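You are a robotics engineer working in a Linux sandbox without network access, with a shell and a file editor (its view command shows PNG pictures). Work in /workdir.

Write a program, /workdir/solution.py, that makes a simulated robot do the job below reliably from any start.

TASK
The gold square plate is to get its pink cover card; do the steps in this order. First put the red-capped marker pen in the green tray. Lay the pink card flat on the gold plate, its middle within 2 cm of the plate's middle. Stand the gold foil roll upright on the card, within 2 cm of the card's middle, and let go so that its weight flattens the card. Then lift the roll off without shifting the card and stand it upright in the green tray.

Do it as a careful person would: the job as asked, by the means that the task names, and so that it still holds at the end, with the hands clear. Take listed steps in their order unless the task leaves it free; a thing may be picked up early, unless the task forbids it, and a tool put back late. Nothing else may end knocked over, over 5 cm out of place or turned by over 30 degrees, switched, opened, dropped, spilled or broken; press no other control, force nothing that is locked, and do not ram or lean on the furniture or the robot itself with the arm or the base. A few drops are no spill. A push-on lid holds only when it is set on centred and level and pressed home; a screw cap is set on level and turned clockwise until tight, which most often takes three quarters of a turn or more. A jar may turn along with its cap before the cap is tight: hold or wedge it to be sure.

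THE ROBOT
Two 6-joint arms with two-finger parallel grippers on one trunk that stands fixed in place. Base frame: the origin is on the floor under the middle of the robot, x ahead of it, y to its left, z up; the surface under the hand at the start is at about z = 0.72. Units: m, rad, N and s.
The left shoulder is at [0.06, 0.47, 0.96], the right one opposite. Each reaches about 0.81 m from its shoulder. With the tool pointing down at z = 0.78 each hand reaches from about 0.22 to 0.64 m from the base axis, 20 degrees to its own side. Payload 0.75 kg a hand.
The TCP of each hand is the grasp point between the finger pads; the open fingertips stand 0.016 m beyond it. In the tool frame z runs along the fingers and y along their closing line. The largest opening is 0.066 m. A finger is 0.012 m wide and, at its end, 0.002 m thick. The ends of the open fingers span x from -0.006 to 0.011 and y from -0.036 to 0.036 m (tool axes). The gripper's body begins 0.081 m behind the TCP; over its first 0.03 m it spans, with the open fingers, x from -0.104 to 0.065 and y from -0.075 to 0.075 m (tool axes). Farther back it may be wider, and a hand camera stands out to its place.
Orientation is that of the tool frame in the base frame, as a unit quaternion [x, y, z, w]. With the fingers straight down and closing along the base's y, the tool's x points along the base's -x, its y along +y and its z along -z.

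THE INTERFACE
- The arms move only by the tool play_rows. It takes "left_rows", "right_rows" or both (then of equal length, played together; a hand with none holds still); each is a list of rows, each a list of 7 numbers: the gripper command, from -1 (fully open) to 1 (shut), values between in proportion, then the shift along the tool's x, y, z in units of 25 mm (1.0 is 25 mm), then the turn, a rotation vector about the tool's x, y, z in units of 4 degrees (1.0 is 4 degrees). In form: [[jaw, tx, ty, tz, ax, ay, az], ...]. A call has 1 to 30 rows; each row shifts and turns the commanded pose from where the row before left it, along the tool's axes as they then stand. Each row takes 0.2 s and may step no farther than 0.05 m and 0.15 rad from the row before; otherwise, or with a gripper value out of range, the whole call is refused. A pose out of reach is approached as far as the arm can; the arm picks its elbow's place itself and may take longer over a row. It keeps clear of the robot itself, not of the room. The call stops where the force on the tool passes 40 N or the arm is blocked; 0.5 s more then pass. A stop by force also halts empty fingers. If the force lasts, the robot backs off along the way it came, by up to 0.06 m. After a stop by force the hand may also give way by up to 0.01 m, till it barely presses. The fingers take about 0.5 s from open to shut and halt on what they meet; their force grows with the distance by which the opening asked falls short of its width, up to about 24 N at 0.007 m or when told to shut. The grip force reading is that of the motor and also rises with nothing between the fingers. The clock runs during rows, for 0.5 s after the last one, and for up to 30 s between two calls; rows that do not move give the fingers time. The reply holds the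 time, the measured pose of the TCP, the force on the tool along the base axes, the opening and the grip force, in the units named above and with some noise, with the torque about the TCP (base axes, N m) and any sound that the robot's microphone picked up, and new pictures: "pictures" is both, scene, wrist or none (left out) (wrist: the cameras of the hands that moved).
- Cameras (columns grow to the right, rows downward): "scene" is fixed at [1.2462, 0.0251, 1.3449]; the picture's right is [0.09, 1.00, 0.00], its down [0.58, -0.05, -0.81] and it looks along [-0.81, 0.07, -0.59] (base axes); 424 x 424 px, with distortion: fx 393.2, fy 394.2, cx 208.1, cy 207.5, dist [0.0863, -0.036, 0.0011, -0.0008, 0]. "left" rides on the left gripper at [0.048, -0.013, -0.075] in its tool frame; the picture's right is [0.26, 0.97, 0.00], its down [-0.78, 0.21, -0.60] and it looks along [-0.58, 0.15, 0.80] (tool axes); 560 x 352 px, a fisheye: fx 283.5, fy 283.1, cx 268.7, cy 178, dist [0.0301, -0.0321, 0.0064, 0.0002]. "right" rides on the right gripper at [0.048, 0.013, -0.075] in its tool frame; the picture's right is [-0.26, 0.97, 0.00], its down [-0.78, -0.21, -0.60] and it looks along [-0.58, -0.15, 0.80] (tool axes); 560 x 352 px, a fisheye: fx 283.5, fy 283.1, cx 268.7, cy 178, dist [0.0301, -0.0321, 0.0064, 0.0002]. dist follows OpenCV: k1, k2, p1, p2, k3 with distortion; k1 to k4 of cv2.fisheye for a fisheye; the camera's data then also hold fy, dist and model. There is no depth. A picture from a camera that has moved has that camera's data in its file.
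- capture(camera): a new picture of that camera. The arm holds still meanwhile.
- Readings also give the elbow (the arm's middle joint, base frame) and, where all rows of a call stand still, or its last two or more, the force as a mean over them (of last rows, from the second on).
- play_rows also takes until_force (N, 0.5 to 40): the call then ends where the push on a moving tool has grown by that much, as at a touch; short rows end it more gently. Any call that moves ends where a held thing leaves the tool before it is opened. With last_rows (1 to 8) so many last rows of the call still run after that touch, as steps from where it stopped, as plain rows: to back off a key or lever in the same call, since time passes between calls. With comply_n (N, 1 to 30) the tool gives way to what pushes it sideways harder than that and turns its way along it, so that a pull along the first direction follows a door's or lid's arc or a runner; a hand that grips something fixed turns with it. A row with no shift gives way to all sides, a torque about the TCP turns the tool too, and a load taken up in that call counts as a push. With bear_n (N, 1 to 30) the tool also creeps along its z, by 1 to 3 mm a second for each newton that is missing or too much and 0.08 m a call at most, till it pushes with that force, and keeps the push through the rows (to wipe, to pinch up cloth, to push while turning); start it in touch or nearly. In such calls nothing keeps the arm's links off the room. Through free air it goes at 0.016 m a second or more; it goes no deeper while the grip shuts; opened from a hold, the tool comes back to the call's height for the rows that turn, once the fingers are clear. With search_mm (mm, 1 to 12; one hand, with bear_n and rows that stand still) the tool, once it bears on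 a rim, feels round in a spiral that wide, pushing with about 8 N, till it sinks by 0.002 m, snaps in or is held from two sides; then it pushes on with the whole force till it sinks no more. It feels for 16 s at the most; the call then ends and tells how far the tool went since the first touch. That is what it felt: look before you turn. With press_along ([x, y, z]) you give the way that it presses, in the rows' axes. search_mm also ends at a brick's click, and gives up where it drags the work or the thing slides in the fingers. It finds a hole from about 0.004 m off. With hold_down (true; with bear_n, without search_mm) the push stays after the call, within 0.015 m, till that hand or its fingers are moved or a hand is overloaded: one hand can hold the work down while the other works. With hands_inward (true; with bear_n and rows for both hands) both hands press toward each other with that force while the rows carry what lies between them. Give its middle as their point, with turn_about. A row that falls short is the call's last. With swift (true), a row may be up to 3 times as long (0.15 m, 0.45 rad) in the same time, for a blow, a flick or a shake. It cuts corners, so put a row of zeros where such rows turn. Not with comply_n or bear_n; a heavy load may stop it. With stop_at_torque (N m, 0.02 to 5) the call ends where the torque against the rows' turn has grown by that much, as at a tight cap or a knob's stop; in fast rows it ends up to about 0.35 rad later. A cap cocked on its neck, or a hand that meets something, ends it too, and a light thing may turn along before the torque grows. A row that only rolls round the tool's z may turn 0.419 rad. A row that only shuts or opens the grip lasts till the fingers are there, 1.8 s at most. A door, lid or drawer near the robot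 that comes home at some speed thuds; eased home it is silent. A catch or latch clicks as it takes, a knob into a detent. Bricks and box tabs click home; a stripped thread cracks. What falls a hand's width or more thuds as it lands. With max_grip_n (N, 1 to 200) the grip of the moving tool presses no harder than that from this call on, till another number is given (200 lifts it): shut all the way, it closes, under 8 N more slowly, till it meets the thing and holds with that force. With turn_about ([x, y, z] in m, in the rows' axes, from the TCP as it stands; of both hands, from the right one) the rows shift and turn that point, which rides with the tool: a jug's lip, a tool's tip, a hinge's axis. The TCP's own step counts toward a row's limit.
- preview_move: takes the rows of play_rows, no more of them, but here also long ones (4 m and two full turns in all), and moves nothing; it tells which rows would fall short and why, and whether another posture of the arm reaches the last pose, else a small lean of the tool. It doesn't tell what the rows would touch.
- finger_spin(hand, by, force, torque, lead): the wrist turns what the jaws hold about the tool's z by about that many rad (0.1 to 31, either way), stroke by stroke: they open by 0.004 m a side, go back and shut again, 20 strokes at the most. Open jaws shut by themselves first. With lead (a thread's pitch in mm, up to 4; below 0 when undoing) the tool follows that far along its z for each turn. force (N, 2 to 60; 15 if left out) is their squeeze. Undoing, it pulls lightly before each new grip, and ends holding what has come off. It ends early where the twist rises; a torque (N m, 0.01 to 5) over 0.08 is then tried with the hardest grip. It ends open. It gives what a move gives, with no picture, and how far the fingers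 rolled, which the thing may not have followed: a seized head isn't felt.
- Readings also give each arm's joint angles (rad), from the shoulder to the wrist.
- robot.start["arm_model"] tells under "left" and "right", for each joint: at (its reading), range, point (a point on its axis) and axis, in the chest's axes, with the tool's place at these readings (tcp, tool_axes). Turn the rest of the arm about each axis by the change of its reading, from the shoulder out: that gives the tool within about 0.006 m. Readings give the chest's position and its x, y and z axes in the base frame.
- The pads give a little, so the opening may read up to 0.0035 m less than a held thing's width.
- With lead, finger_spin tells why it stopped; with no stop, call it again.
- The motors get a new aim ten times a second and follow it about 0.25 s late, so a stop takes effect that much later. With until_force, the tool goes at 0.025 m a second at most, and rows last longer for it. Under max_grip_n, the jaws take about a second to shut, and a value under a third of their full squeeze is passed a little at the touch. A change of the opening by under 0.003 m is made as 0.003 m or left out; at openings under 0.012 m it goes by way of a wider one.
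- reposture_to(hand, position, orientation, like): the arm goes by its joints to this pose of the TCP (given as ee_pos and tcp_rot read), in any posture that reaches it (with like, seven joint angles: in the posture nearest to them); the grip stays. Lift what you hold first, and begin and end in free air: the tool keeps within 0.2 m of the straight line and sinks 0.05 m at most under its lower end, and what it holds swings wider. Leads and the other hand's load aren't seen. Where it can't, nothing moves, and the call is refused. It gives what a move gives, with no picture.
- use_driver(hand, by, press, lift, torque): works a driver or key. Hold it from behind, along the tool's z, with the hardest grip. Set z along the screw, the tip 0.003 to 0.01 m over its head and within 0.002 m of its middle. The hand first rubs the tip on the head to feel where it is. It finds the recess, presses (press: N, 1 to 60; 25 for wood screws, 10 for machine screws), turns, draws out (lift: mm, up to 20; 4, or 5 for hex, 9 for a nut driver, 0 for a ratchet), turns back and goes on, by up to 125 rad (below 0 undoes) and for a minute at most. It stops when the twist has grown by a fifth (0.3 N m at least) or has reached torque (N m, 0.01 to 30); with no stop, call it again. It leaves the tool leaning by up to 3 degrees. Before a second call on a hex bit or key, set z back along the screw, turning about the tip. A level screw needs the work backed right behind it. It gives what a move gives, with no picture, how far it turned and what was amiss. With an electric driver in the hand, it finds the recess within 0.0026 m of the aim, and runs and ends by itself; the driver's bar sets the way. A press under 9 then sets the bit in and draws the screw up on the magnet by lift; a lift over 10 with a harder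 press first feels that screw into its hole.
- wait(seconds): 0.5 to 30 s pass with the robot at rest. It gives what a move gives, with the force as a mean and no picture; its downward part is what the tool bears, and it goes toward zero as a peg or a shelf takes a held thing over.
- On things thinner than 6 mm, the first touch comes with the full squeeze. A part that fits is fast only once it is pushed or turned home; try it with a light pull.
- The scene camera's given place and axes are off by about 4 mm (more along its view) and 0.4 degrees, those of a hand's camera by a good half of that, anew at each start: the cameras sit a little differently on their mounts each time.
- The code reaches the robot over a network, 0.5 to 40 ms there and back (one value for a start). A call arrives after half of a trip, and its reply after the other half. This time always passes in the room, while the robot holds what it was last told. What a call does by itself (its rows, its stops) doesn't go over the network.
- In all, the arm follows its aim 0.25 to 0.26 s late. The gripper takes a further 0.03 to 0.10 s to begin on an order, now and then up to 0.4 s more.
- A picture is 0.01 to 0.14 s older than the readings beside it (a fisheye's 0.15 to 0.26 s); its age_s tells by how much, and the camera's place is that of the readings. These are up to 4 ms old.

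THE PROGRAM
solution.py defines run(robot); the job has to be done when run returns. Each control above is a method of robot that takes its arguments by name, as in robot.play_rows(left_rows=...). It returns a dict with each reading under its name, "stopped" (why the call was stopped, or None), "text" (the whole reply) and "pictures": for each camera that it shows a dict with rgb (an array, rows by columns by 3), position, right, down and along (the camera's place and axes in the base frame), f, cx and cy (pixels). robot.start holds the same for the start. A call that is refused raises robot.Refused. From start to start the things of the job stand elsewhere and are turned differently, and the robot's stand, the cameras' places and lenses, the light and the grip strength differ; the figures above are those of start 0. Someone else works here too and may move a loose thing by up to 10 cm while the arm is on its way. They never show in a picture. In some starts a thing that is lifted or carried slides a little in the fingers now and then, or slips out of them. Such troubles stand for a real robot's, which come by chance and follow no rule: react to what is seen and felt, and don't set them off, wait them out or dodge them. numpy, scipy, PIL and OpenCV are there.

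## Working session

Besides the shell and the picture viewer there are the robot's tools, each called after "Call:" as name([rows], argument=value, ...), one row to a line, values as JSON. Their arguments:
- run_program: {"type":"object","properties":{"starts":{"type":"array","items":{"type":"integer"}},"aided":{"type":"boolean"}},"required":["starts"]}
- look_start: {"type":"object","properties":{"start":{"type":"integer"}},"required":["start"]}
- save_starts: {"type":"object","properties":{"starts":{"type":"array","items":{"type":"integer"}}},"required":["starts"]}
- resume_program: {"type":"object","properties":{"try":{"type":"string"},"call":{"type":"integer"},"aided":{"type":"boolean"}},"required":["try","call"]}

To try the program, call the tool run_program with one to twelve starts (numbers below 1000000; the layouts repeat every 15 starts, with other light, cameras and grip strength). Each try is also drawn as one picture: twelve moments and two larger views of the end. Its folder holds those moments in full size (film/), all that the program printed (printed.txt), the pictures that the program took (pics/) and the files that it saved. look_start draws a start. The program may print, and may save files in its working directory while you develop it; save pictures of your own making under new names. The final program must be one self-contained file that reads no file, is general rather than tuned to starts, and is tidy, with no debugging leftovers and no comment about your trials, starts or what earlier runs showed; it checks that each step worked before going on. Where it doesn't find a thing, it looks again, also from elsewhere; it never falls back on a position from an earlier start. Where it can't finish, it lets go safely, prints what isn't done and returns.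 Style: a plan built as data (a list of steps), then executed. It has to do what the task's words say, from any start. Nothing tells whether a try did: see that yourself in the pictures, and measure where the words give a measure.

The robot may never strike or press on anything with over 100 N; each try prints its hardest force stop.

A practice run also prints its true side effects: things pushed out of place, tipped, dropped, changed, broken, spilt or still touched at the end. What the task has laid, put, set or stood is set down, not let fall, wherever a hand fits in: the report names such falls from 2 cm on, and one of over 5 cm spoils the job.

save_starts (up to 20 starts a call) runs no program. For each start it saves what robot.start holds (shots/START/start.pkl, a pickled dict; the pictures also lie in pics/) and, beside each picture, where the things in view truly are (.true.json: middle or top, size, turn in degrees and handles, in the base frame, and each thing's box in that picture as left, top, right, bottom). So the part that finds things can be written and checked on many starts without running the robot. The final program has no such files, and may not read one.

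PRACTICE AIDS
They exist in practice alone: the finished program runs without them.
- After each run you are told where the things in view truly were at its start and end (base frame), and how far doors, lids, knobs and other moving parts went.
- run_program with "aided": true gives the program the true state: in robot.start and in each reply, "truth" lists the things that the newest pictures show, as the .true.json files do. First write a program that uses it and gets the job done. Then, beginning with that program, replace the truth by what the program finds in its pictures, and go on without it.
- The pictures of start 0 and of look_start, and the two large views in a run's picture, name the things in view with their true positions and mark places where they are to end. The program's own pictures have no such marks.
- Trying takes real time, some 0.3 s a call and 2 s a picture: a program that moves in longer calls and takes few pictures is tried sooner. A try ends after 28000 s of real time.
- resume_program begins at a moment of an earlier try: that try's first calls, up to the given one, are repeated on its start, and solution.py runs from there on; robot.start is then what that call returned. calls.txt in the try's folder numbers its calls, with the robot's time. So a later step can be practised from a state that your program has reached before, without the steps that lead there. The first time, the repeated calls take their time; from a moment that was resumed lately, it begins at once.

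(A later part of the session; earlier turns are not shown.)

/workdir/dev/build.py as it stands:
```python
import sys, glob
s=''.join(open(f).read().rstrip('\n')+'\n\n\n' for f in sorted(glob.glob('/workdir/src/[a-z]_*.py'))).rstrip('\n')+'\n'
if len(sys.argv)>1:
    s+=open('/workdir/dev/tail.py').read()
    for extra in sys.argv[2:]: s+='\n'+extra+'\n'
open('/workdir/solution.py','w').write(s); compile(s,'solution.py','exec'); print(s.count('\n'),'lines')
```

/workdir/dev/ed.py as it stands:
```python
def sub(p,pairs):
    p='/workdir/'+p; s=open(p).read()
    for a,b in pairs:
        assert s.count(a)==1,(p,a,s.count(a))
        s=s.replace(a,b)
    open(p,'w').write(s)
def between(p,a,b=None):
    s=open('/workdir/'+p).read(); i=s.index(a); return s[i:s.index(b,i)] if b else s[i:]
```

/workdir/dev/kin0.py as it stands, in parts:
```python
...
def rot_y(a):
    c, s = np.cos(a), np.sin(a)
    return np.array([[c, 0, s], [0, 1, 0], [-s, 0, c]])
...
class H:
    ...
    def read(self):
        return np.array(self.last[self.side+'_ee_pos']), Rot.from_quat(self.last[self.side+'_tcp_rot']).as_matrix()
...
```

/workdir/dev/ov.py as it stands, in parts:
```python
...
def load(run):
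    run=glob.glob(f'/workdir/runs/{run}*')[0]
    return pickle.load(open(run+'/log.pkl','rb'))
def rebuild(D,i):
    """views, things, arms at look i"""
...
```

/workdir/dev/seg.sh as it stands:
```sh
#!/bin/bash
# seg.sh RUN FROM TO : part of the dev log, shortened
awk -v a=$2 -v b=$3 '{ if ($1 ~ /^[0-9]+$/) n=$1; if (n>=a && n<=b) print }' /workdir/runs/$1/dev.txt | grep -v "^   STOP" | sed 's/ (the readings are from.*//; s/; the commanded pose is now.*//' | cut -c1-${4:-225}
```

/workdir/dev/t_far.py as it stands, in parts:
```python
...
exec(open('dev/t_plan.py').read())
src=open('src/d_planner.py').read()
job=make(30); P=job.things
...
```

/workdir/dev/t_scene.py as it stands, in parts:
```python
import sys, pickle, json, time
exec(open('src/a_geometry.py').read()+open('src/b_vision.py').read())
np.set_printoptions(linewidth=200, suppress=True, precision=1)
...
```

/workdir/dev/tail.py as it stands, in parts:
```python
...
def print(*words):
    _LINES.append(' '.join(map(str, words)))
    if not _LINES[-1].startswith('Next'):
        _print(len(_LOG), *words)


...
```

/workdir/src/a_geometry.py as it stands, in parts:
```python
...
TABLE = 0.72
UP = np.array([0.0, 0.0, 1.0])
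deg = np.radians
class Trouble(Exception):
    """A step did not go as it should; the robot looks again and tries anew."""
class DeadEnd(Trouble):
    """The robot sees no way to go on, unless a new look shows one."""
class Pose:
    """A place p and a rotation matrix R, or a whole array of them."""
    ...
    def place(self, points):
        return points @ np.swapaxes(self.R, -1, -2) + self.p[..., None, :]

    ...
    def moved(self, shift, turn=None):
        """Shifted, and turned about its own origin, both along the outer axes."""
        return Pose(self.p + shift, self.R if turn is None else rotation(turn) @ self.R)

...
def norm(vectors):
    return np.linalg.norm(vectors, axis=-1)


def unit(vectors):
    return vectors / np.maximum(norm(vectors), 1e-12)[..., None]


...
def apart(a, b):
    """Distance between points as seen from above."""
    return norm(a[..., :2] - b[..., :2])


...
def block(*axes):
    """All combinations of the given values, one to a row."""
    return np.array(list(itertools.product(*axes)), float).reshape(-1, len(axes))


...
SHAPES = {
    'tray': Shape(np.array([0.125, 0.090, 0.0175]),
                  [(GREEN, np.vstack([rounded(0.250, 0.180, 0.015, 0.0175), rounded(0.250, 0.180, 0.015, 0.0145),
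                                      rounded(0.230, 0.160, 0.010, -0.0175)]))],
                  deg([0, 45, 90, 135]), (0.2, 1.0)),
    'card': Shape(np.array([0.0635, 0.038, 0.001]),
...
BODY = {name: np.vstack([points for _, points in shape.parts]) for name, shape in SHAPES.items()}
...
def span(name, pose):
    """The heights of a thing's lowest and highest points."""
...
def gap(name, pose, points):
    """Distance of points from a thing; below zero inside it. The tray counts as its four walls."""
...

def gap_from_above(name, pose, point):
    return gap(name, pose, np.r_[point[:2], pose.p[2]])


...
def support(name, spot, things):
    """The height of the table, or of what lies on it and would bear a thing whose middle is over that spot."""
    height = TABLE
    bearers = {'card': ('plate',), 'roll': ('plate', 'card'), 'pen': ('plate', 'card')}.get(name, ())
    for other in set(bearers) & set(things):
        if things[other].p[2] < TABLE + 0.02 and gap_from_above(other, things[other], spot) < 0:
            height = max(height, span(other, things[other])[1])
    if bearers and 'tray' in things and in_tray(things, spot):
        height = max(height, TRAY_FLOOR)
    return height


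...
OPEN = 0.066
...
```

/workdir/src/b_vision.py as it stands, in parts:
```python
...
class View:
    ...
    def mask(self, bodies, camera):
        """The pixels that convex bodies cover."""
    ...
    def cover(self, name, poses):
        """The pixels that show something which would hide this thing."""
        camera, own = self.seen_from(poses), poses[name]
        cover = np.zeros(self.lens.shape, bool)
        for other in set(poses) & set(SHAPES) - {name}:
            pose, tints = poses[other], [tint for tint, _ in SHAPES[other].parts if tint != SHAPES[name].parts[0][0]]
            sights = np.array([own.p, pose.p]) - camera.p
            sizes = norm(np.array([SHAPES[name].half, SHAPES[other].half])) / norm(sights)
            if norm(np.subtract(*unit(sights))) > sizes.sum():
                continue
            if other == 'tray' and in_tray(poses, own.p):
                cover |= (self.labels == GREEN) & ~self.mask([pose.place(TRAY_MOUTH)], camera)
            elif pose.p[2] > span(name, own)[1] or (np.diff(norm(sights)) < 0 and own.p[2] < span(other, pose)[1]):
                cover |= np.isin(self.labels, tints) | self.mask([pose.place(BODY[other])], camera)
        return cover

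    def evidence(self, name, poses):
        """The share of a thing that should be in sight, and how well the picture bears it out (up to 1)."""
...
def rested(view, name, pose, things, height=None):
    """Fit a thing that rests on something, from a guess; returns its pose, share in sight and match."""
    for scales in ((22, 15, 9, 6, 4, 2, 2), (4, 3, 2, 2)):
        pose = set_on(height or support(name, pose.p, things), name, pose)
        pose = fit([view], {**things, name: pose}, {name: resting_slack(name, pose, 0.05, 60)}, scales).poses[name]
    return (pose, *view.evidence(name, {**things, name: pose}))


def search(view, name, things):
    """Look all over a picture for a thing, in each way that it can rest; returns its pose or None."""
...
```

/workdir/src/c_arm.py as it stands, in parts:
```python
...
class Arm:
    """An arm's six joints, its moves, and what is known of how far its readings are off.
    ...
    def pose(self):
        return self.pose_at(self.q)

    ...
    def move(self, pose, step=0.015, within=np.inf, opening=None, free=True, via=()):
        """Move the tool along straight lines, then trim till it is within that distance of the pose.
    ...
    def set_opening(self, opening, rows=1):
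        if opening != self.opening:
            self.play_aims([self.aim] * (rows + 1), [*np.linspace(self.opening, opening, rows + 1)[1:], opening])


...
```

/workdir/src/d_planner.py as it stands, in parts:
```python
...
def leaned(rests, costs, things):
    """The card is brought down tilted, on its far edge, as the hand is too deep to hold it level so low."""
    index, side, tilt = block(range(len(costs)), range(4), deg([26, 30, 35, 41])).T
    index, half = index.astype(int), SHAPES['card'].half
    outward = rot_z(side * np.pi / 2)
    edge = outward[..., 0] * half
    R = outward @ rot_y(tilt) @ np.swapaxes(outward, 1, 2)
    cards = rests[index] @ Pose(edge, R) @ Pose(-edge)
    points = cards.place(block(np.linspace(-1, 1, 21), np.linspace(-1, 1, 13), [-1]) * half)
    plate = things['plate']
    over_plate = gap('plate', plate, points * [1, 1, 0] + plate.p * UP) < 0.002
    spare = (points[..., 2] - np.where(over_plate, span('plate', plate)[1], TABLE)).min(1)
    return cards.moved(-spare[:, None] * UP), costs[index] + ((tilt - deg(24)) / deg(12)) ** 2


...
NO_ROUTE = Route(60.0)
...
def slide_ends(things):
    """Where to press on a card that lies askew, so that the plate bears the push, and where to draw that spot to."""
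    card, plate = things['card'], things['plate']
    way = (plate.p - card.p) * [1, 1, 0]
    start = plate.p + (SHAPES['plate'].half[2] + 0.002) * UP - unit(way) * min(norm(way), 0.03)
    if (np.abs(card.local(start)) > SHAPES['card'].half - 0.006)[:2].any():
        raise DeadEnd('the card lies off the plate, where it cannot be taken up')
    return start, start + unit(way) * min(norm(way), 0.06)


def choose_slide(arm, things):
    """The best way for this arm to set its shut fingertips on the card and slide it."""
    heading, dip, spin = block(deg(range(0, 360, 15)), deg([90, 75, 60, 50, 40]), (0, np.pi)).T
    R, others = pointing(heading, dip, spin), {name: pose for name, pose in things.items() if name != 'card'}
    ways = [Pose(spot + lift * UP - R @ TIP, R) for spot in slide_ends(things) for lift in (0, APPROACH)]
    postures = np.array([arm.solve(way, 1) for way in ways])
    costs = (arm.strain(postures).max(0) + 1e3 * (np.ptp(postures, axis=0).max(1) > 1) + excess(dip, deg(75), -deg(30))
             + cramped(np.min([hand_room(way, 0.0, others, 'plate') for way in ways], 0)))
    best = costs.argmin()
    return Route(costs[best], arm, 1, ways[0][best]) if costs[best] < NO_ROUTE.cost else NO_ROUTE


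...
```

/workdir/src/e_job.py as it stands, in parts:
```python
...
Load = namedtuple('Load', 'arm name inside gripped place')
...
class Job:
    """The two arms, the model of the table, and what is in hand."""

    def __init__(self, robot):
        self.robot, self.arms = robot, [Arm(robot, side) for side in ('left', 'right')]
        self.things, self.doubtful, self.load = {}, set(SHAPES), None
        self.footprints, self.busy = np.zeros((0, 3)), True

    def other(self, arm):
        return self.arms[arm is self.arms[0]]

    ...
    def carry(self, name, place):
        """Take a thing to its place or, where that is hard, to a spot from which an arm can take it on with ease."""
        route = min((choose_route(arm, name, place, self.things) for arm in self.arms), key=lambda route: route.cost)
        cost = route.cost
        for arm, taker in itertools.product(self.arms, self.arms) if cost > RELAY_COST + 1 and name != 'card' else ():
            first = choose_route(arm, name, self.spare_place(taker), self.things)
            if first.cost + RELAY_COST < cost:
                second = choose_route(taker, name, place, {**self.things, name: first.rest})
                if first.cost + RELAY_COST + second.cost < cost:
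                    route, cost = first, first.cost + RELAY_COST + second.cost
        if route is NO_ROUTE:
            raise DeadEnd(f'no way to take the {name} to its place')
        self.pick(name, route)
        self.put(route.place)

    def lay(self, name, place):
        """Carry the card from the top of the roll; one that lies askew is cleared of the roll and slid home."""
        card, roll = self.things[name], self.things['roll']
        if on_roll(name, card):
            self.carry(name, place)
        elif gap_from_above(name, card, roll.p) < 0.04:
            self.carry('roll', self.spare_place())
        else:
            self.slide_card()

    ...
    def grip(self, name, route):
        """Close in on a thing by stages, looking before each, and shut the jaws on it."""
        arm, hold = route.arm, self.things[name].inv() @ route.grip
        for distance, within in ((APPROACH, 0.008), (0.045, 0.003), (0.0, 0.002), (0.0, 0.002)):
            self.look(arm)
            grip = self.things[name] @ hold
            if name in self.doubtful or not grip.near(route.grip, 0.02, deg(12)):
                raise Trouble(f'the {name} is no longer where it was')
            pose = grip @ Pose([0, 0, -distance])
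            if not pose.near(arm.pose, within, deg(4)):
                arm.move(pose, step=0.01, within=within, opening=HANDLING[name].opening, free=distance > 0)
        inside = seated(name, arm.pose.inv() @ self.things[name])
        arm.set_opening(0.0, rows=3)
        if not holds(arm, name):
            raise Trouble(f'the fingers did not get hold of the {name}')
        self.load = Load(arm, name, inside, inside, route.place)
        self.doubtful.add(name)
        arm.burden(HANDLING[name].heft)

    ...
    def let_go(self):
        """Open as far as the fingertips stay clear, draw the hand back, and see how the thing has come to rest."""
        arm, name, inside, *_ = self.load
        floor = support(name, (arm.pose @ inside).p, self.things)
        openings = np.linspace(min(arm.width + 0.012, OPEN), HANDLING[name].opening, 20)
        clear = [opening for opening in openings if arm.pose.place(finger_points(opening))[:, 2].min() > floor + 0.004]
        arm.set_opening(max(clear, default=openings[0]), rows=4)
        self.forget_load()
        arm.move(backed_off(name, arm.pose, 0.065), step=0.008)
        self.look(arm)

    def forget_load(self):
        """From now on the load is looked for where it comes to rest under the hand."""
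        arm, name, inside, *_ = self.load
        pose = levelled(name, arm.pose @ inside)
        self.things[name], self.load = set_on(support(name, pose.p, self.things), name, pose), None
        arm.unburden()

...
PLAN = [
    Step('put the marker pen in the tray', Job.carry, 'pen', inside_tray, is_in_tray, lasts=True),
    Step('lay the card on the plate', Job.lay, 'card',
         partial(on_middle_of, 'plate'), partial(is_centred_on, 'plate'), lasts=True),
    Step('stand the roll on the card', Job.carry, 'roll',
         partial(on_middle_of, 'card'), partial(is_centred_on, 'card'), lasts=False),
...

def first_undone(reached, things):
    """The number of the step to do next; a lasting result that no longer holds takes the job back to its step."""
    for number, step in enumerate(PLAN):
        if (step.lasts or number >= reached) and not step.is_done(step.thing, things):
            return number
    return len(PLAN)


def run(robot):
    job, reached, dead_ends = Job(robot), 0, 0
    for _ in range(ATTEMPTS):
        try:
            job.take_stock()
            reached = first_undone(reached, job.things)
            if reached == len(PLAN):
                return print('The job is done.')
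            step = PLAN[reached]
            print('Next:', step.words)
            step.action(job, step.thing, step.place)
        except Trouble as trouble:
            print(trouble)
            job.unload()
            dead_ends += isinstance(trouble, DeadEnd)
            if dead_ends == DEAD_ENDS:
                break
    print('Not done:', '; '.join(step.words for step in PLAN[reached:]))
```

```bash
cd /workdir && cat > dev/drop.txt <<'EOF'
_sweep, _init, _D = Arm.sweep, Job.__init__, {}
def _seeded(self, robot):
    _init(self, robot)
    rng = np.random.default_rng(int(robot.start['pictures']['scene']['rgb'].sum()))
    _D.update(job=self, rng=rng, skip=int(rng.integers(0, 2)))
def _dropping(arm, path):
    job, rng = _D['job'], _D['rng']
    if job.load and job.load.name == _DROP and len(path) > 8:
        _D['skip'] -= 1
        if _D['skip'] == -1:
            _sweep(arm, path[:int(len(path) * rng.uniform(0.25, 0.85))])
            tilt = rng.uniform(15, 40) * rng.choice([-1, 1])
            for t in (tilt, -tilt, tilt / 2, -tilt / 2):
                try:
                    arm.move(arm.pose.moved(0.008 * UP) @ Pose(R=rot_y(deg(t))))
                    break
                except Trouble:
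                    pass
            arm.set_opening(OPEN)
            arm.move(arm.pose.moved(0.03 * UP))
            arm.set_opening(0.0)
            raise Trouble(f'HARNESS dropped the {_DROP} at tilt {t:.0f}')
    _sweep(arm, path)
Job.__init__, Arm.sweep = _seeded, _dropping
EOF
python3 dev/build.py dev "_DROP='roll'" "$(cat dev/drop.txt)"
```

```text
1746 lines
```

Call:
run_program(starts=[200,201,202,203,204,205,206,207,208,210,211,213], aided=true)

```text
start 200: the program ran to its end; ended at 260 s after 188 calls; force stops 0; side effects: lot card doesn't lie flat; picture: runs/030_start200/film.png
truly, at the start (base frame, m): marker pen middle [0.506, 0.268, 0.729], turned -133.0 degrees; tray middle [0.601, -0.199, 0.737], turned -35.0 degrees; lot card middle [0.596, 0.418, 0.804], turned 143.0 degrees; blanking plate middle [0.491, 0.129, 0.724], turned 31.0 degrees; foil roll middle [0.596, 0.418, 0.761], turned 143.0 degrees
truly, at the end (base frame, m): marker pen middle [0.602, -0.207, 0.732], turned -168.0 degrees; tray middle [0.601, -0.199, 0.737], turned -35.0 degrees; lot card middle [0.459, 0.061, 0.728], turned -180.0 degrees; blanking plate middle [0.49, 0.129, 0.724], turned 32.0 degrees; foil roll middle [0.614, 0.202, 0.761], turned 86.0 degrees
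117 HARNESS dropped the roll at tilt 26
185 the card lies off the plate, where it cannot be taken up
186 the card lies off the plate, where it cannot be taken up
187 the card lies off the plate, where it cannot be taken up
188 the card lies off the plate, where it cannot be taken up
188 Not done: lay the card on the plate; stand the roll on the card; stand the roll in the tray

start 201: the program ran to its end; ended at 267 s after 171 calls; force stops 0; side effects: none; picture: runs/030_start201/film.png
truly, at the start (base frame, m): marker pen middle [0.408, -0.048, 0.729], turned -113.0 degrees; tray middle [0.518, -0.307, 0.737], turned -97.0 degrees; lot card middle [0.67, 0.182, 0.804], turned -66.0 degrees; blanking plate middle [0.531, 0.067, 0.724], turned -131.0 degrees; foil roll middle [0.67, 0.182, 0.761], turned -66.0 degrees
truly, at the end (base frame, m): marker pen middle [0.495, -0.323, 0.733], turned -111.0 degrees; tray middle [0.518, -0.307, 0.737], turned -97.0 degrees; lot card middle [0.529, 0.068, 0.73], turned -78.0 degrees; blanking plate middle [0.531, 0.067, 0.724], turned -131.0 degrees; foil roll middle [0.53, -0.381, 0.765], turned 65.0 degrees
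99 HARNESS dropped the roll at tilt -39
171 The job is done.

start 202: the program ran to its end; ended at 362 s after 245 calls; force stops 0; side effects: none; picture: runs/030_start202/film.png
truly, at the start (base frame, m): marker pen middle [0.46, 0.219, 0.729], turned 154.0 degrees; tray middle [0.633, -0.127, 0.737], turned -114.0 degrees; lot card middle [0.612, 0.315, 0.804], turned -41.0 degrees; blanking plate middle [0.633, 0.093, 0.724], turned 28.0 degrees; foil roll middle [0.612, 0.315, 0.761], turned -41.0 degrees
truly, at the end (base frame, m): marker pen middle [0.615, -0.159, 0.733], turned -160.0 degrees; tray middle [0.632, -0.128, 0.737], turned -114.0 degrees; lot card middle [0.634, 0.089, 0.73], turned -10.0 degrees; blanking plate middle [0.633, 0.088, 0.724], turned 25.0 degrees; foil roll middle [0.598, -0.112, 0.765], turned -57.0 degrees
115    STOP 115 stopped in row 11 (left hand): the held thing left the tool; the commanded pose is now the measured one
115 the left arm stopped: stopped in row 11 (left hand): the held thing left the tool; the commanded pose is now the measured one
144 HARNESS dropped the roll at tilt -17
245 The job is done.

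start 203: the program ran to its end; ended at 247 s after 170 calls; force stops 0; side effects: foil roll was dropped, not set down; foil roll was let fall 7 cm into its place; picture: runs/030_start203/film.png
truly, at the start (base frame, m): marker pen middle [0.412, 0.31, 0.729], turned 142.0 degrees; tray middle [0.55, -0.078, 0.737], turned -157.0 degrees; lot card middle [0.638, 0.343, 0.804], turned -120.0 degrees; blanking plate middle [0.465, 0.168, 0.724], turned -171.0 degrees; foil roll middle [0.638, 0.343, 0.761], turned -120.0 degrees
truly, at the end (base frame, m): marker pen middle [0.541, -0.102, 0.733], turned 8.0 degrees; tray middle [0.55, -0.078, 0.737], turned -157.0 degrees; lot card middle [0.465, 0.171, 0.73], turned -127.0 degrees; blanking plate middle [0.465, 0.168, 0.724], turned -171.0 degrees; foil roll middle [0.519, -0.059, 0.765], turned -116.0 degrees
159 HARNESS dropped the roll at tilt -23
170 The job is done.

start 204: the program ran to its end; ended at 206 s after 132 calls; force stops 0; side effects: none; picture: runs/030_start204/film.png
truly, at the start (base frame, m): marker pen middle [0.302, 0.219, 0.729], turned -74.0 degrees; tray middle [0.57, -0.027, 0.737], turned 129.0 degrees; lot card middle [0.598, 0.38, 0.804], turned 18.0 degrees; blanking plate middle [0.493, 0.397, 0.724], turned -22.0 degrees; foil roll middle [0.598, 0.38, 0.761], turned 18.0 degrees
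truly, at the end (base frame, m): marker pen middle [0.546, -0.024, 0.733], turned 114.0 degrees; tray middle [0.571, -0.026, 0.737], turned 129.0 degrees; lot card middle [0.495, 0.397, 0.73], turned 48.0 degrees; blanking plate middle [0.493, 0.397, 0.724], turned -22.0 degrees; foil roll middle [0.568, 0.039, 0.765], turned -89.0 degrees
132 The job is done.

start 205: the program ran to its end; ended at 226 s after 159 calls; force stops 0; side effects: none; picture: runs/030_start205/film.png
truly, at the start (base frame, m): marker pen middle [0.405, -0.099, 0.729], turned 60.0 degrees; tray middle [0.643, -0.22, 0.737], turned 0.0 degrees; lot card middle [0.735, 0.286, 0.804], turned 166.0 degrees; blanking plate middle [0.526, 0.122, 0.724], turned -126.0 degrees; foil roll middle [0.735, 0.286, 0.761], turned 166.0 degrees
truly, at the end (base frame, m): marker pen middle [0.612, -0.218, 0.733], turned 45.0 degrees; tray middle [0.643, -0.22, 0.737], turned 0.0 degrees; lot card middle [0.525, 0.119, 0.73], turned 140.0 degrees; blanking plate middle [0.526, 0.122, 0.724], turned -126.0 degrees; foil roll middle [0.683, -0.238, 0.765], turned 46.0 degrees
120 HARNESS dropped the roll at tilt -23
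159 The job is done.

start 206: the program ran to its end; ended at 348 s after 231 calls; force stops 0; side effects: none; picture: runs/030_start206/film.png
truly, at the start (base frame, m): marker pen middle [0.36, 0.281, 0.729], turned 81.0 degrees; tray middle [0.449, -0.201, 0.737], turned 6.0 degrees; lot card middle [0.647, 0.26, 0.804], turned -62.0 degrees; blanking plate middle [0.536, 0.241, 0.724], turned 91.0 degrees; foil roll middle [0.647, 0.26, 0.761], turned -62.0 degrees
truly, at the end (base frame, m): marker pen middle [0.485, -0.192, 0.734], turned -40.0 degrees; tray middle [0.449, -0.201, 0.737], turned 6.0 degrees; lot card middle [0.535, 0.24, 0.73], turned -67.0 degrees; blanking plate middle [0.536, 0.241, 0.724], turned 91.0 degrees; foil roll middle [0.395, -0.206, 0.765], turned -177.0 degrees
16 the pen is no longer where it was
132 HARNESS dropped the roll at tilt 18
231 The job is done.

start 207: the program ran to its end; ended at 314 s after 218 calls; force stops 0; side effects: lot card tipped; foil roll tipped; lot card is still touched; lot card was dropped, not set down; foil roll was let fall 4 cm into its place; picture: runs/030_start207/film.png
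truly, at the start (base frame, m): marker pen middle [0.258, 0.036, 0.729], turned 125.0 degrees; tray middle [0.59, 0.027, 0.737], turned 90.0 degrees; lot card middle [0.328, 0.281, 0.804], turned 59.0 degrees; blanking plate middle [0.347, 0.103, 0.724], turned 84.0 degrees; foil roll middle [0.328, 0.281, 0.761], turned 59.0 degrees; dusty plate middle [0.536, 0.313, 0.724], turned -135.0 degrees
truly, at the end (base frame, m): marker pen middle [0.57, 0.043, 0.733], turned 74.0 degrees; tray middle [0.586, 0.028, 0.737], turned 90.0 degrees; lot card middle [0.143, -0.02, 0.834], turned -27.0 degrees; blanking plate middle [0.348, 0.056, 0.724], turned 83.0 degrees; foil roll middle [0.35, 0.224, 0.748], turned -18.0 degrees; dusty plate middle [0.536, 0.313, 0.724], turned -135.0 degrees
13 the pen is no longer where it was
93 HARNESS dropped the roll at tilt -36
128 not found: card
158 not found: card
188 not found: card
218 not found: card
218 Not done: stand the roll on the card; stand the roll in the tray

start 208: the program ran to its end; ended at 417 s after 272 calls; force stops 0; side effects: none; picture: runs/030_start208/film.png
truly, at the start (base frame, m): marker pen middle [0.452, 0.122, 0.729], turned -59.0 degrees; tray middle [0.538, -0.172, 0.737], turned 9.0 degrees; lot card middle [0.699, 0.213, 0.804], turned 156.0 degrees; blanking plate middle [0.605, 0.073, 0.724], turned -29.0 degrees; foil roll middle [0.699, 0.213, 0.761], turned 156.0 degrees
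truly, at the end (base frame, m): marker pen middle [0.536, -0.194, 0.733], turned 6.0 degrees; tray middle [0.537, -0.172, 0.737], turned 9.0 degrees; lot card middle [0.592, 0.068, 0.73], turned 123.0 degrees; blanking plate middle [0.605, 0.073, 0.724], turned -29.0 degrees; foil roll middle [0.546, -0.134, 0.765], turned -29.0 degrees
133 HARNESS dropped the roll at tilt -26
145 the roll is no longer where it was
272 The job is done.

start 210: the program ran to its end; ended at 296 s after 195 calls; force stops 0; side effects: none; picture: runs/030_start210/film.png
truly, at the start (base frame, m): marker pen middle [0.412, 0.123, 0.729], turned -124.0 degrees; tray middle [0.675, -0.142, 0.737], turned 137.0 degrees; lot card middle [0.684, 0.324, 0.804], turned -85.0 degrees; blanking plate middle [0.612, 0.085, 0.724], turned 34.0 degrees; foil roll middle [0.684, 0.324, 0.761], turned -85.0 degrees
truly, at the end (base frame, m): marker pen middle [0.65, -0.115, 0.733], turned -179.0 degrees; tray middle [0.674, -0.143, 0.737], turned 137.0 degrees; lot card middle [0.61, 0.082, 0.73], turned -80.0 degrees; blanking plate middle [0.612, 0.085, 0.724], turned 34.0 degrees; foil roll middle [0.685, -0.18, 0.765], turned -155.0 degrees
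95 HARNESS dropped the roll at tilt -32
195 The job is done.

start 211: the program ran to its end; ended at 269 s after 177 calls; force stops 0; side effects: none; picture: runs/030_start211/film.png
truly, at the start (base frame, m): marker pen middle [0.362, 0.117, 0.729], turned -68.0 degrees; tray middle [0.471, -0.122, 0.737], turned -7.0 degrees; lot card middle [0.638, 0.27, 0.804], turned 158.0 degrees; blanking plate middle [0.488, 0.234, 0.724], turned -63.0 degrees; foil roll middle [0.638, 0.27, 0.761], turned 158.0 degrees; dusty plate middle [0.674, 0.15, 0.724], turned -180.0 degrees
truly, at the end (base frame, m): marker pen middle [0.491, -0.108, 0.733], turned -22.0 degrees; tray middle [0.47, -0.123, 0.737], turned -7.0 degrees; lot card middle [0.489, 0.231, 0.73], turned 133.0 degrees; blanking plate middle [0.488, 0.234, 0.724], turned -63.0 degrees; foil roll middle [0.401, -0.117, 0.765], turned 71.0 degrees
9 the pen is no longer where it was
135 HARNESS dropped the roll at tilt -33
177 The job is done.

start 213: the program ran to its end; ended at 259 s after 186 calls; force stops 0; side effects: none; picture: runs/030_start213/film.png
truly, at the start (base frame, m): marker pen middle [0.432, 0.061, 0.729], turned -77.0 degrees; tray middle [0.618, -0.148, 0.737], turned -70.0 degrees; lot card middle [0.652, 0.302, 0.804], turned -34.0 degrees; blanking plate middle [0.58, 0.181, 0.724], turned 118.0 degrees; foil roll middle [0.652, 0.302, 0.761], turned -34.0 degrees
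truly, at the end (base frame, m): marker pen middle [0.633, -0.18, 0.733], turned -115.0 degrees; tray middle [0.617, -0.148, 0.737], turned -70.0 degrees; lot card middle [0.581, 0.178, 0.73], turned -40.0 degrees; blanking plate middle [0.58, 0.181, 0.724], turned 118.0 degrees; foil roll middle [0.581, -0.105, 0.765], turned -95.0 degrees
88 HARNESS dropped the roll at tilt -26
186 The job is done.
```

```bash
cd /workdir && dev/seg.sh 030_start200 112 186 210 | grep -v " move \| jaw " | cut -c1-150; for r in 201 202 205 206 208 210 211 213; do echo == $r; grep -v " move \| jaw \| look \| travel " runs/030_start$r/dev.txt | sed 's/^Next: //' | cut -c1-40 | tr '\n' '|'; echo; done
```

```text
  112 163.8 look 0.8s tray[-7,9,1] card[-8,7,0] roll![-6,7,-2] plate[-7,7,1] pen[-7,7,1] | left off [-7.4 10.1  4. ] [-1.1 -0.5  3.7] loc [-0.5 -0.1  
  117 173.9 travel 0.0s left to [483. 132. 820.] dip 69 err [24.1 32.6 44.8] [24.1  8.4  3.7] q [0.62, 0.9, 0.8, -0.06, 1.54, -0.62] w 0.0
HARNESS dropped the roll at tilt 26
  120 180.6 travel 0.0s left to [ 310.  470. 1000.] dip 90 err [ 0.2 -1.2 -0. ] [-0.7 -0.2  0. ] q [0.02, -0.3, 2.1, 0.0, 1.36, -0.03] w 12.1
  122 181.9 look 0.2s tray[-7,9,1] card[24,72,2] roll[-4,12,-5] plate[-7,7,1] pen[-7,7,1]
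  123 181.9 look 0.2s tray[-7,9,1] card[24,72,2] roll[-4,12,-5] plate[-7,7,1] pen[-7,6,1]
Next: stand the roll on the card
  124 187.9 travel 0.0s left to [487. 207. 860.] dip 70 err [-0.9  0.1 -0.1] [-0.1  0.1 -0.1] q [0.65, 0.52, 1.56, -0.35, 0.86, 0.96] w 66.0
  126 187.9 look 0.3s tray[-7,8,1] card[24,72,2] roll[-3,11,-5] plate[-7,7,1] pen[-7,7,1] | left off [-8.9  5.8  1.4] [-1.7  0.   3.5] loc [-0.3  0.1 
  128 187.9 look 0.3s tray[-7,9,1] card[24,72,2] roll[-3,10,-5] plate[-7,7,1] pen[-7,6,1] | left off [-8.7  5.2  1.4] [-1.5  0.1  3.6] loc [-0.1 -0.4 
  131 190.3 look 0.4s tray[-7,9,1] card[24,72,2] roll[-5,9,-5] plate[-7,7,1] pen[-7,6,1] | left off [-8.6  5.   0.8] [-1.6  0.1  3.8] loc [-0.1 -0.8 -
  134 192.7 look 0.4s tray[-7,9,1] card[24,72,2] roll[-8,5,-5] plate[-7,7,1] pen[-7,7,1] | left off [-8.3  5.2  0.1] [-1.7 -0.2  3.9] loc [-0.  -0.8 -
  139 197.2 look 1.2s tray[-7,9,1] card[24,73,2] roll![-8,6,-1] plate[-6,7,1] pen[-7,6,1] | left off [-8.8  5.1  0.5] [-1.8 -0.2  3.9] loc [-0.3 -0.7 
  140 200.5 travel 0.0s left to [480. 132. 814.] dip 61 err [ 0.9 -1.6  6.2] [-0.5 -0.4  0.2] q [0.83, 0.68, 1.46, -0.63, 0.79, 1.14] w 55.8
  142 200.5 look 1.0s tray[-7,9,1] card[24,33,2] roll![-7,6,-3] plate[-6,8,1] pen[-7,6,1] | left off [-9.4  5.9 -0.1] [-2.5  0.2  3.4] loc [-0.4  0.1 
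  143 203.0 travel 0.0s left to [479.  92. 816.] dip 58 err [-0.8  0.  -1.7] [-0.   0.3 -0.1] q [0.88, 0.75, 1.37, -0.65, 0.78, 1.05] w 55.8
  145 203.0 look 1.2s tray[-8,9,1] card[22,33,2] roll![-6,8,-4] plate[-6,8,1] pen[-7,6,1] | left off [-9.1  6.4  0.6] [-2.8  0.4  3.4] loc [-0.2  0.5 
  151 212.3 look 0.5s tray[-6,5,1] card[20,32,0] roll[-7,8,0] plate[-6,9,1] pen[-7,7,1] | left off [-9.7  6.4  1.9] [-3.   0.9  3.3] loc [-0.4  0.6  1
  153 220.8 travel 0.0s left to [ 310.  470. 1000.] dip 90 err [-1.7  0.4  3.4] [-0.  -0.5 -0.1] q [0.04, -0.31, 2.1, -0.02, 1.35, -0.02] w 65.7
  154 220.8 look 0.1s tray[-7,9,1] card[19,33,0] roll[-6,9,0] plate[-6,8,1] pen[-7,6,1]
Next: lay the card on the plate
  155 226.7 travel 0.0s left to [457. 108. 871.] dip 70 err [1.1 0.  0.8] [ 0.  -0.1 -0. ] q [0.77, 0.57, 1.44, -0.14, 0.81, 0.26] w 65.7
  157 226.7 look 0.5s tray[-6,7,1] card[19,31,0] roll[-7,8,0] plate[-6,8,1] pen[-7,7,1] | left off [-8.4  6.   4.8] [-2.4  1.1  3.7] loc [-0.3  0.7  2
  159 226.7 look 0.6s tray[-6,6,1] card[20,32,0] roll[-7,8,0] plate[-6,8,1] pen[-7,6,1] | left off [-8.3  5.9  5.2] [-2.4  1.1  3.6] loc [-0.1  0.7  3
  162 229.6 look 0.6s tray[-7,7,1] card[19,31,0] roll[-6,8,0] plate[-6,8,1] pen[-7,6,1] | left off [-8.3  5.6  5.1] [-2.5  1.2  3.8] loc [-0.3  0.2  2
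  166 232.9 look 0.5s tray[-7,8,1] card[16,30,0] roll[-9,10,0] plate[-6,8,1] pen[-7,7,1] | left off [-7.5  5.3  4.3] [-2.4  1.4  3.9] loc [ 0.1 -0.4  
  174 239.8 look 1.1s tray[-7,8,1] card[16,31,2] roll![-8,8,-4] plate[-6,8,1] pen[-7,7,1] | left off [-7.3  5.5  4.1] [-2.4  1.3  3.8] loc [ 0.4 -0.1 
  175 244.4 travel 0.0s left to [590. 210. 813.] dip 72 err [ 0.1 -1.1  4.5] [-0.2 -0.2 -0.3] q [0.49, 0.84, 1.12, -0.1, 0.89, 0.2] w 54.2
  177 244.4 look 1.2s tray[-7,9,1] card[-17,7,-7] roll![-8,6,0] plate[-7,23,1] pen[-7,7,1] | left off [-8.1  7.   3. ] [-2.3  0.2  3.6] loc [-0.1 -0.1
  183 254.2 look 0.5s tray[-7,9,1] card[-17,7,-7] roll[-6,6,0] plate[-11,22,1] pen[-7,7,1] | left off [-7.9  6.6  4.9] [-2.4  0.2  3.6] loc [ 0.2 -0.4
  184 259.5 travel 0.0s left to [ 310.  470. 1000.] dip 90 err [-1.1  0.4  1.9] [ 0.2 -1.  -0.1] q [0.04, -0.31, 2.11, -0.03, 1.34, -0.02] w 66.0
  185 259.5 look 0.2s tray[-7,9,1] card[-16,7,-7] roll[-7,6,1] plate[-7,7,1] pen[-7,6,1]
Next: lay the card on the plate
the card lies off the plate, where it cannot be taken up
  186 259.5 look 0.2s tray[-7,9,1] card[-15,7,-7] roll[-6,6,1] plate[-7,7,1] pen[-7,7,1]
Next: lay the card on the plate
the card lies off the plate, where it cannot be taken up
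== 201
put the marker pen in the tray|lay the card on the plate|stand the roll on the card|HARNESS dropped the roll at tilt -39|stand the roll on the card|stand the roll in the tray|The job is done.|
== 202
put the marker pen in the tray|put the marker pen in the tray|lay the card on the plate|stand the roll on the card|   STOP 115 stopped in row 11 (left hand|the left arm stopped: stopped in row 11 |stand the roll on the card|HARNESS dropped the roll at tilt -17|stand the roll on the card|stand the roll in the tray|stand the roll in the tray|The job is done.|
== 205
put the marker pen in the tray|lay the card on the plate|stand the roll on the card|stand the roll in the tray|HARNESS dropped the roll at tilt -23|stand the roll in the tray|The job is done.|
== 206
put the marker pen in the tray|the pen is no longer where it was|put the marker pen in the tray|put the marker pen in the tray|lay the card on the plate|stand the roll on the card|HARNESS dropped the roll at tilt 18|stand the roll on the card|stand the roll in the tray|stand the roll in the tray|The job is done.|
== 208
put the marker pen in the tray|put the marker pen in the tray|lay the card on the plate|stand the roll on the card|HARNESS dropped the roll at tilt -26|stand the roll on the card|the roll is no longer where it was|stand the roll on the card|stand the roll on the card|stand the roll in the tray|stand the roll in the tray|The job is done.|
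== 210
put the marker pen in the tray|lay the card on the plate|stand the roll on the card|HARNESS dropped the roll at tilt -32|stand the roll on the card|stand the roll in the tray|stand the roll in the tray|The job is done.|
== 211
put the marker pen in the tray|the pen is no longer where it was|put the marker pen in the tray|lay the card on the plate|stand the roll on the card|stand the roll in the tray|HARNESS dropped the roll at tilt -33|stand the roll in the tray|The job is done.|
== 213
put the marker pen in the tray|lay the card on the plate|stand the roll on the card|HARNESS dropped the roll at tilt -26|stand the roll on the card|stand the roll in the tray|stand the roll in the tray|The job is done.|
```

View /workdir/runs/030_start200/film.png

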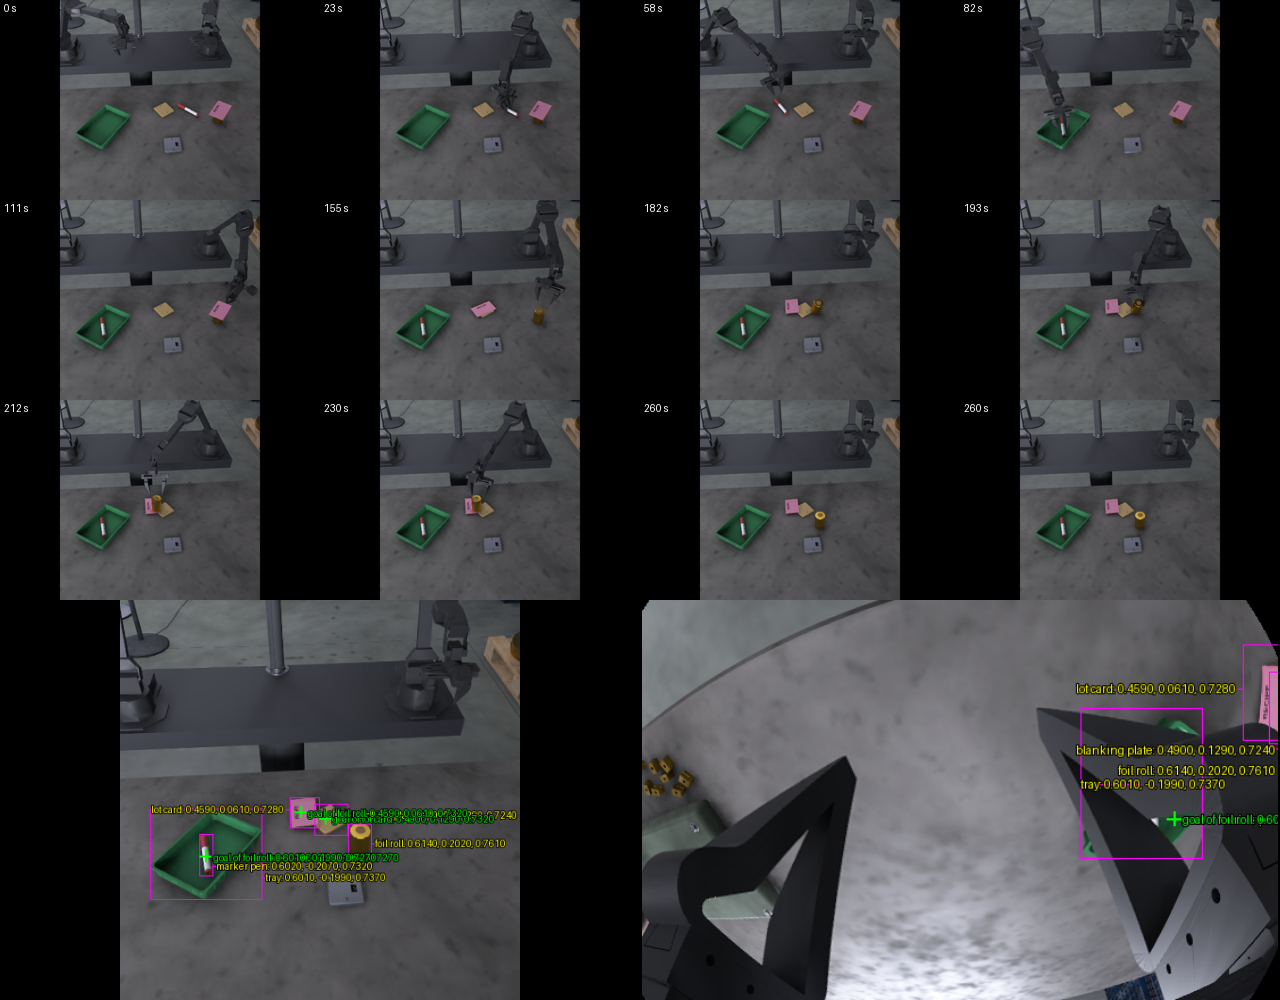

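```bash
cd /workdir && cat > /tmp/d.py <<'EOF'
exec(open('/workdir/dev/ov.py').read().split("if __name__")[0])
np.set_printoptions(precision=3)
D=load('030_start200')
for i in (122,123,126):
    views,things,arms,arm=rebuild(D,i); v=views[0][0]
    print(i,'old',things['card'].p,np.degrees(things['card'].yaw),v.evidence('card',things))
    p,s,m=rested(v,'card',things['card'],things); print(' rested',p.p,np.degrees(p.yaw),s,m)
    p=search(v,'card',things); print(' search',p and (p.p,np.degrees(p.yaw),v.evidence('card',{**things,'card':p})))
print([t for t in D['log'][122]['reply']['truth'] if t['name'] in('lot card','foil roll')])
EOF
python3 /tmp/d.py; python3 dev/ov.py 030_start200 123 126
```

```text
122 old [0.483 0.133 0.73 ] -63.86170400268864 (np.float64(0.3026607538802661), np.float64(-0.18741326932453217))
 rested [0.436 0.099 0.721] -41.267231433608785 0.6945754716981132 0.05539408937872292
 search (array([0.444, 0.068, 0.721]), np.float64(-1.458373003675532), (np.float64(0.8481927710843373), np.float64(0.984375)))
123 old [0.483 0.133 0.73 ] -63.86170400268864 (np.float64(0.30376940133037694), np.float64(-0.19326872773473502))
 rested [0.437 0.099 0.721] -40.20558097626579 0.6871239470517448 0.025261066143447142
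 search (array([0.444, 0.068, 0.721]), np.float64(-1.3502033585432207), (np.float64(0.847457627118644), np.float64(0.9857142857142858)))
126 old [0.483 0.133 0.73 ] -63.86170400268864 (np.float64(0.30598669623059865), np.float64(-0.19942477215000753))
 rested [0.436 0.099 0.721] -42.267754960593464 0.6872727272727273 0.01980735314068649
 search (array([0.443, 0.068, 0.721]), np.float64(-1.253077364341939), (np.float64(0.8480096501809409), np.float64(0.9786628733997155)))
[{'name': 'lot card', 'centre': [0.459, 0.061, 0.728], 'size': [0.127, 0.076, 0.002], 'yaw': -180.0, 'tilt': 6, 'foot_top_z': [0.718, 0.738]}, {'name': 'foil roll', 'centre': [0.517, 0.2, 0.767], 'size': [0.056, 0.056, 0.083], 'yaw': 91.0, 'tilt': 16, 'foot_top_z': [0.716, 0.818]}]
123 tray:1.00/0.93 card:0.30/-0.19 roll:1.00/0.81 plate:0.09/1.00 pen:1.00/0.87
126 tray:1.00/0.93 card:0.31/-0.20 roll:1.00/0.82 plate:0.09/1.00 pen:1.00/0.86 | card:0.13/0.00 roll:0.48/0.63 plate:0.11/0.75
```

View /workdir/pics/ov.png

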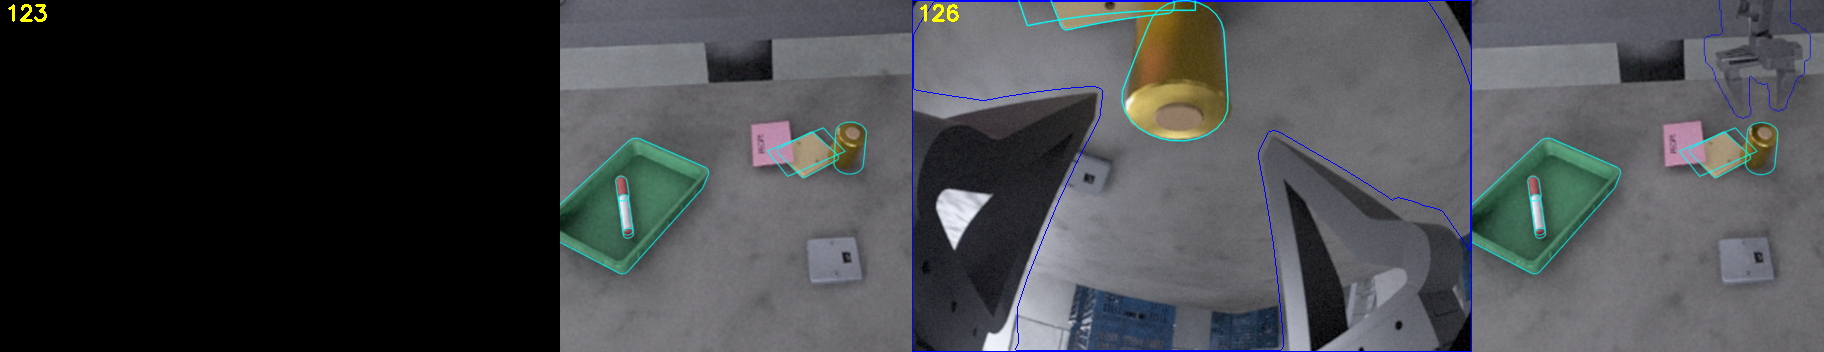

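```bash
cd /workdir && cat > /tmp/e4.py <<'EOF'
exec(open('/workdir/dev/ed.py').read())
sub('src/a_geometry.py',[
('''def gap_from_above(name, pose, point):
    return gap(name, pose, np.r_[point[:2], pose.p[2]])
''','''def gap_from_above(name, pose, points):
    return gap(name, pose, points * [1, 1, 0] + pose.p * UP)
'''),
('''    height = TABLE
    bearers =''','''    height, overhang = TABLE, 0.03 if name == 'card' else 0.0
    bearers ='''),
("gap_from_above(other, things[other], spot) < 0:","gap_from_above(other, things[other], spot) < overhang:"),
])
sub('src/b_vision.py',[
('''                cover |= np.isin(self.labels, tints) | self.mask([pose.place(BODY[other])], camera)
''','''                cover |= np.isin(self.labels, tints) & (self.saturation >= SHAPES[other].saturation[0])
                cover |= self.mask([pose.place(BODY[other])], camera)
'''),
])
sub('src/d_planner.py',[
("gap('plate', plate, points * [1, 1, 0] + plate.p * UP) < 0.002","gap_from_above('plate', plate, points) < 0.002"),
(between('src/d_planner.py',"    way = (plate.p - card.p)","\n\ndef choose_slide"),
'''    spots = card.place(block(np.linspace(-1, 1, 43), np.linspace(-1, 1, 25), [0]) * SHAPES['card'].half)
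    margins = -np.maximum(gap_from_above('card', card, spots), gap_from_above('plate', plate, spots))
    if margins.max() < 0.003:
        raise DeadEnd('the card lies off the plate, where it cannot be taken up')
    lead = spots[(np.minimum(margins, 0.013) - 0.1 * apart(spots, card.p)).argmax()] - card.p
    ends = np.array([card.p + lead, plate.p + unit(lead) * min(norm(lead), 0.03)])
    return ends * [1, 1, 0] + (span('plate', plate)[1] + 0.002) * UP
'''),
])
sub('src/e_job.py',[
('''    """The two arms, the model of the table, and what is in hand."""
''','''    """The two arms, the model of the table, what is in hand, and what has fallen from it and is yet to be set down."""
'''),
("self.things, self.doubtful, self.load = {}, set(SHAPES), None","self.things, self.doubtful, self.load, self.fallen = {}, set(SHAPES), None, None"),
('''        if route is NO_ROUTE:
            raise DeadEnd(f'no way to take''','''        if route is NO_ROUTE:
            self.fallen = None
            raise DeadEnd(f'no way to take'''),
('''        card, roll = self.things[name], self.things['roll']
''','''        card, roll, plate = (self.things[thing] for thing in (name, 'roll', 'plate'))
'''),
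("elif gap_from_above(name, card, roll.p) < 0.04:","elif gap_from_above(name, card, np.linspace(roll.p, roll.p + card.p - plate.p, 5)).min() < 0.04:"),
("        self.load = Load(arm, name, inside, inside, route.place)\n","        self.load, self.fallen = Load(arm, name, inside, inside, route.place), None\n"),
('''                    self.forget_load()
                    arm.set_opening(0.012)
''','''                    self.forget_load()
                    self.fallen = None if name == 'card' else name
                    arm.set_opening(0.012)
'''),
(between('src/e_job.py','def first_undone','def run'),'''def first_undone(reached, job):
    """The number of the step to do next; a lasting result that no longer holds takes the job back to its step."""
    for number, step in enumerate(PLAN):
        if (step.lasts or number >= reached) and (step.thing == job.fallen or not step.is_done(step.thing, job.things)):
            return number
    return len(PLAN)


'''),
("first_undone(reached, job.things)","first_undone(reached, job)"),
])
EOF
python3 /tmp/e4.py && awk 'length>120{print FILENAME":"FNR": "length}' src/*.py; python3 /tmp/d.py | head -3; python3 dev/build.py dev "$(python3 dev/seed.py 030_start200 121 2)"
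```

```text
122 old [0.483 0.133 0.73 ] -63.86170400268864 (np.float64(0.9079822616407982), np.float64(-0.43589743589743585))
 rested [0.446 0.099 0.73 ] -39.86851800504031 1.0 0.0519921329780485
 search (array([0.45 , 0.068, 0.73 ]), np.float64(-0.905393923886073), (np.float64(1.0), np.float64(0.9566787003610109)))
1734 lines
```

Call:
resume_program(try="030_start200", call=121, aided=true)

```text
start 200: the program ran to its end; ended at 317 s after 73 calls; force stops 0; side effects: foil roll tipped; foil roll was dropped, not set down; lot card doesn't lie flat; foil roll was let fall 6 cm into its place; picture: runs/031_start200/film.png
truly, at the start (base frame, m): marker pen middle [0.506, 0.268, 0.729], turned -133.0 degrees; tray middle [0.601, -0.199, 0.737], turned -35.0 degrees; lot card middle [0.596, 0.418, 0.804], turned 143.0 degrees; blanking plate middle [0.491, 0.129, 0.724], turned 31.0 degrees; foil roll middle [0.596, 0.418, 0.761], turned 143.0 degrees
truly, at the end (base frame, m): marker pen middle [0.602, -0.207, 0.732], turned -168.0 degrees; tray middle [0.601, -0.199, 0.737], turned -35.0 degrees; lot card middle [0.459, 0.061, 0.728], turned -180.0 degrees; blanking plate middle [0.491, 0.129, 0.724], turned 31.0 degrees; foil roll middle [0.609, 0.252, 0.748], turned 176.0 degrees
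8 the roll is no longer where it was
18 the roll is no longer where it was
28 the roll is no longer where it was
38 the roll is no longer where it was
61    STOP 61 stopped in row 26 (left hand): the held thing left the tool; the commanded pose is now the measured one
61 the left arm stopped: stopped in row 26 (left hand): the held thing left the tool; the commanded pose is now the measured one
68 the card lies off the plate, where it cannot be taken up
69 the card lies off the plate, where it cannot be taken up
70 the card lies off the plate, where it cannot be taken up
71 the card lies off the plate, where it cannot be taken up
71 Not done: lay the card on the plate; stand the roll on the card; stand the roll in the tray
```

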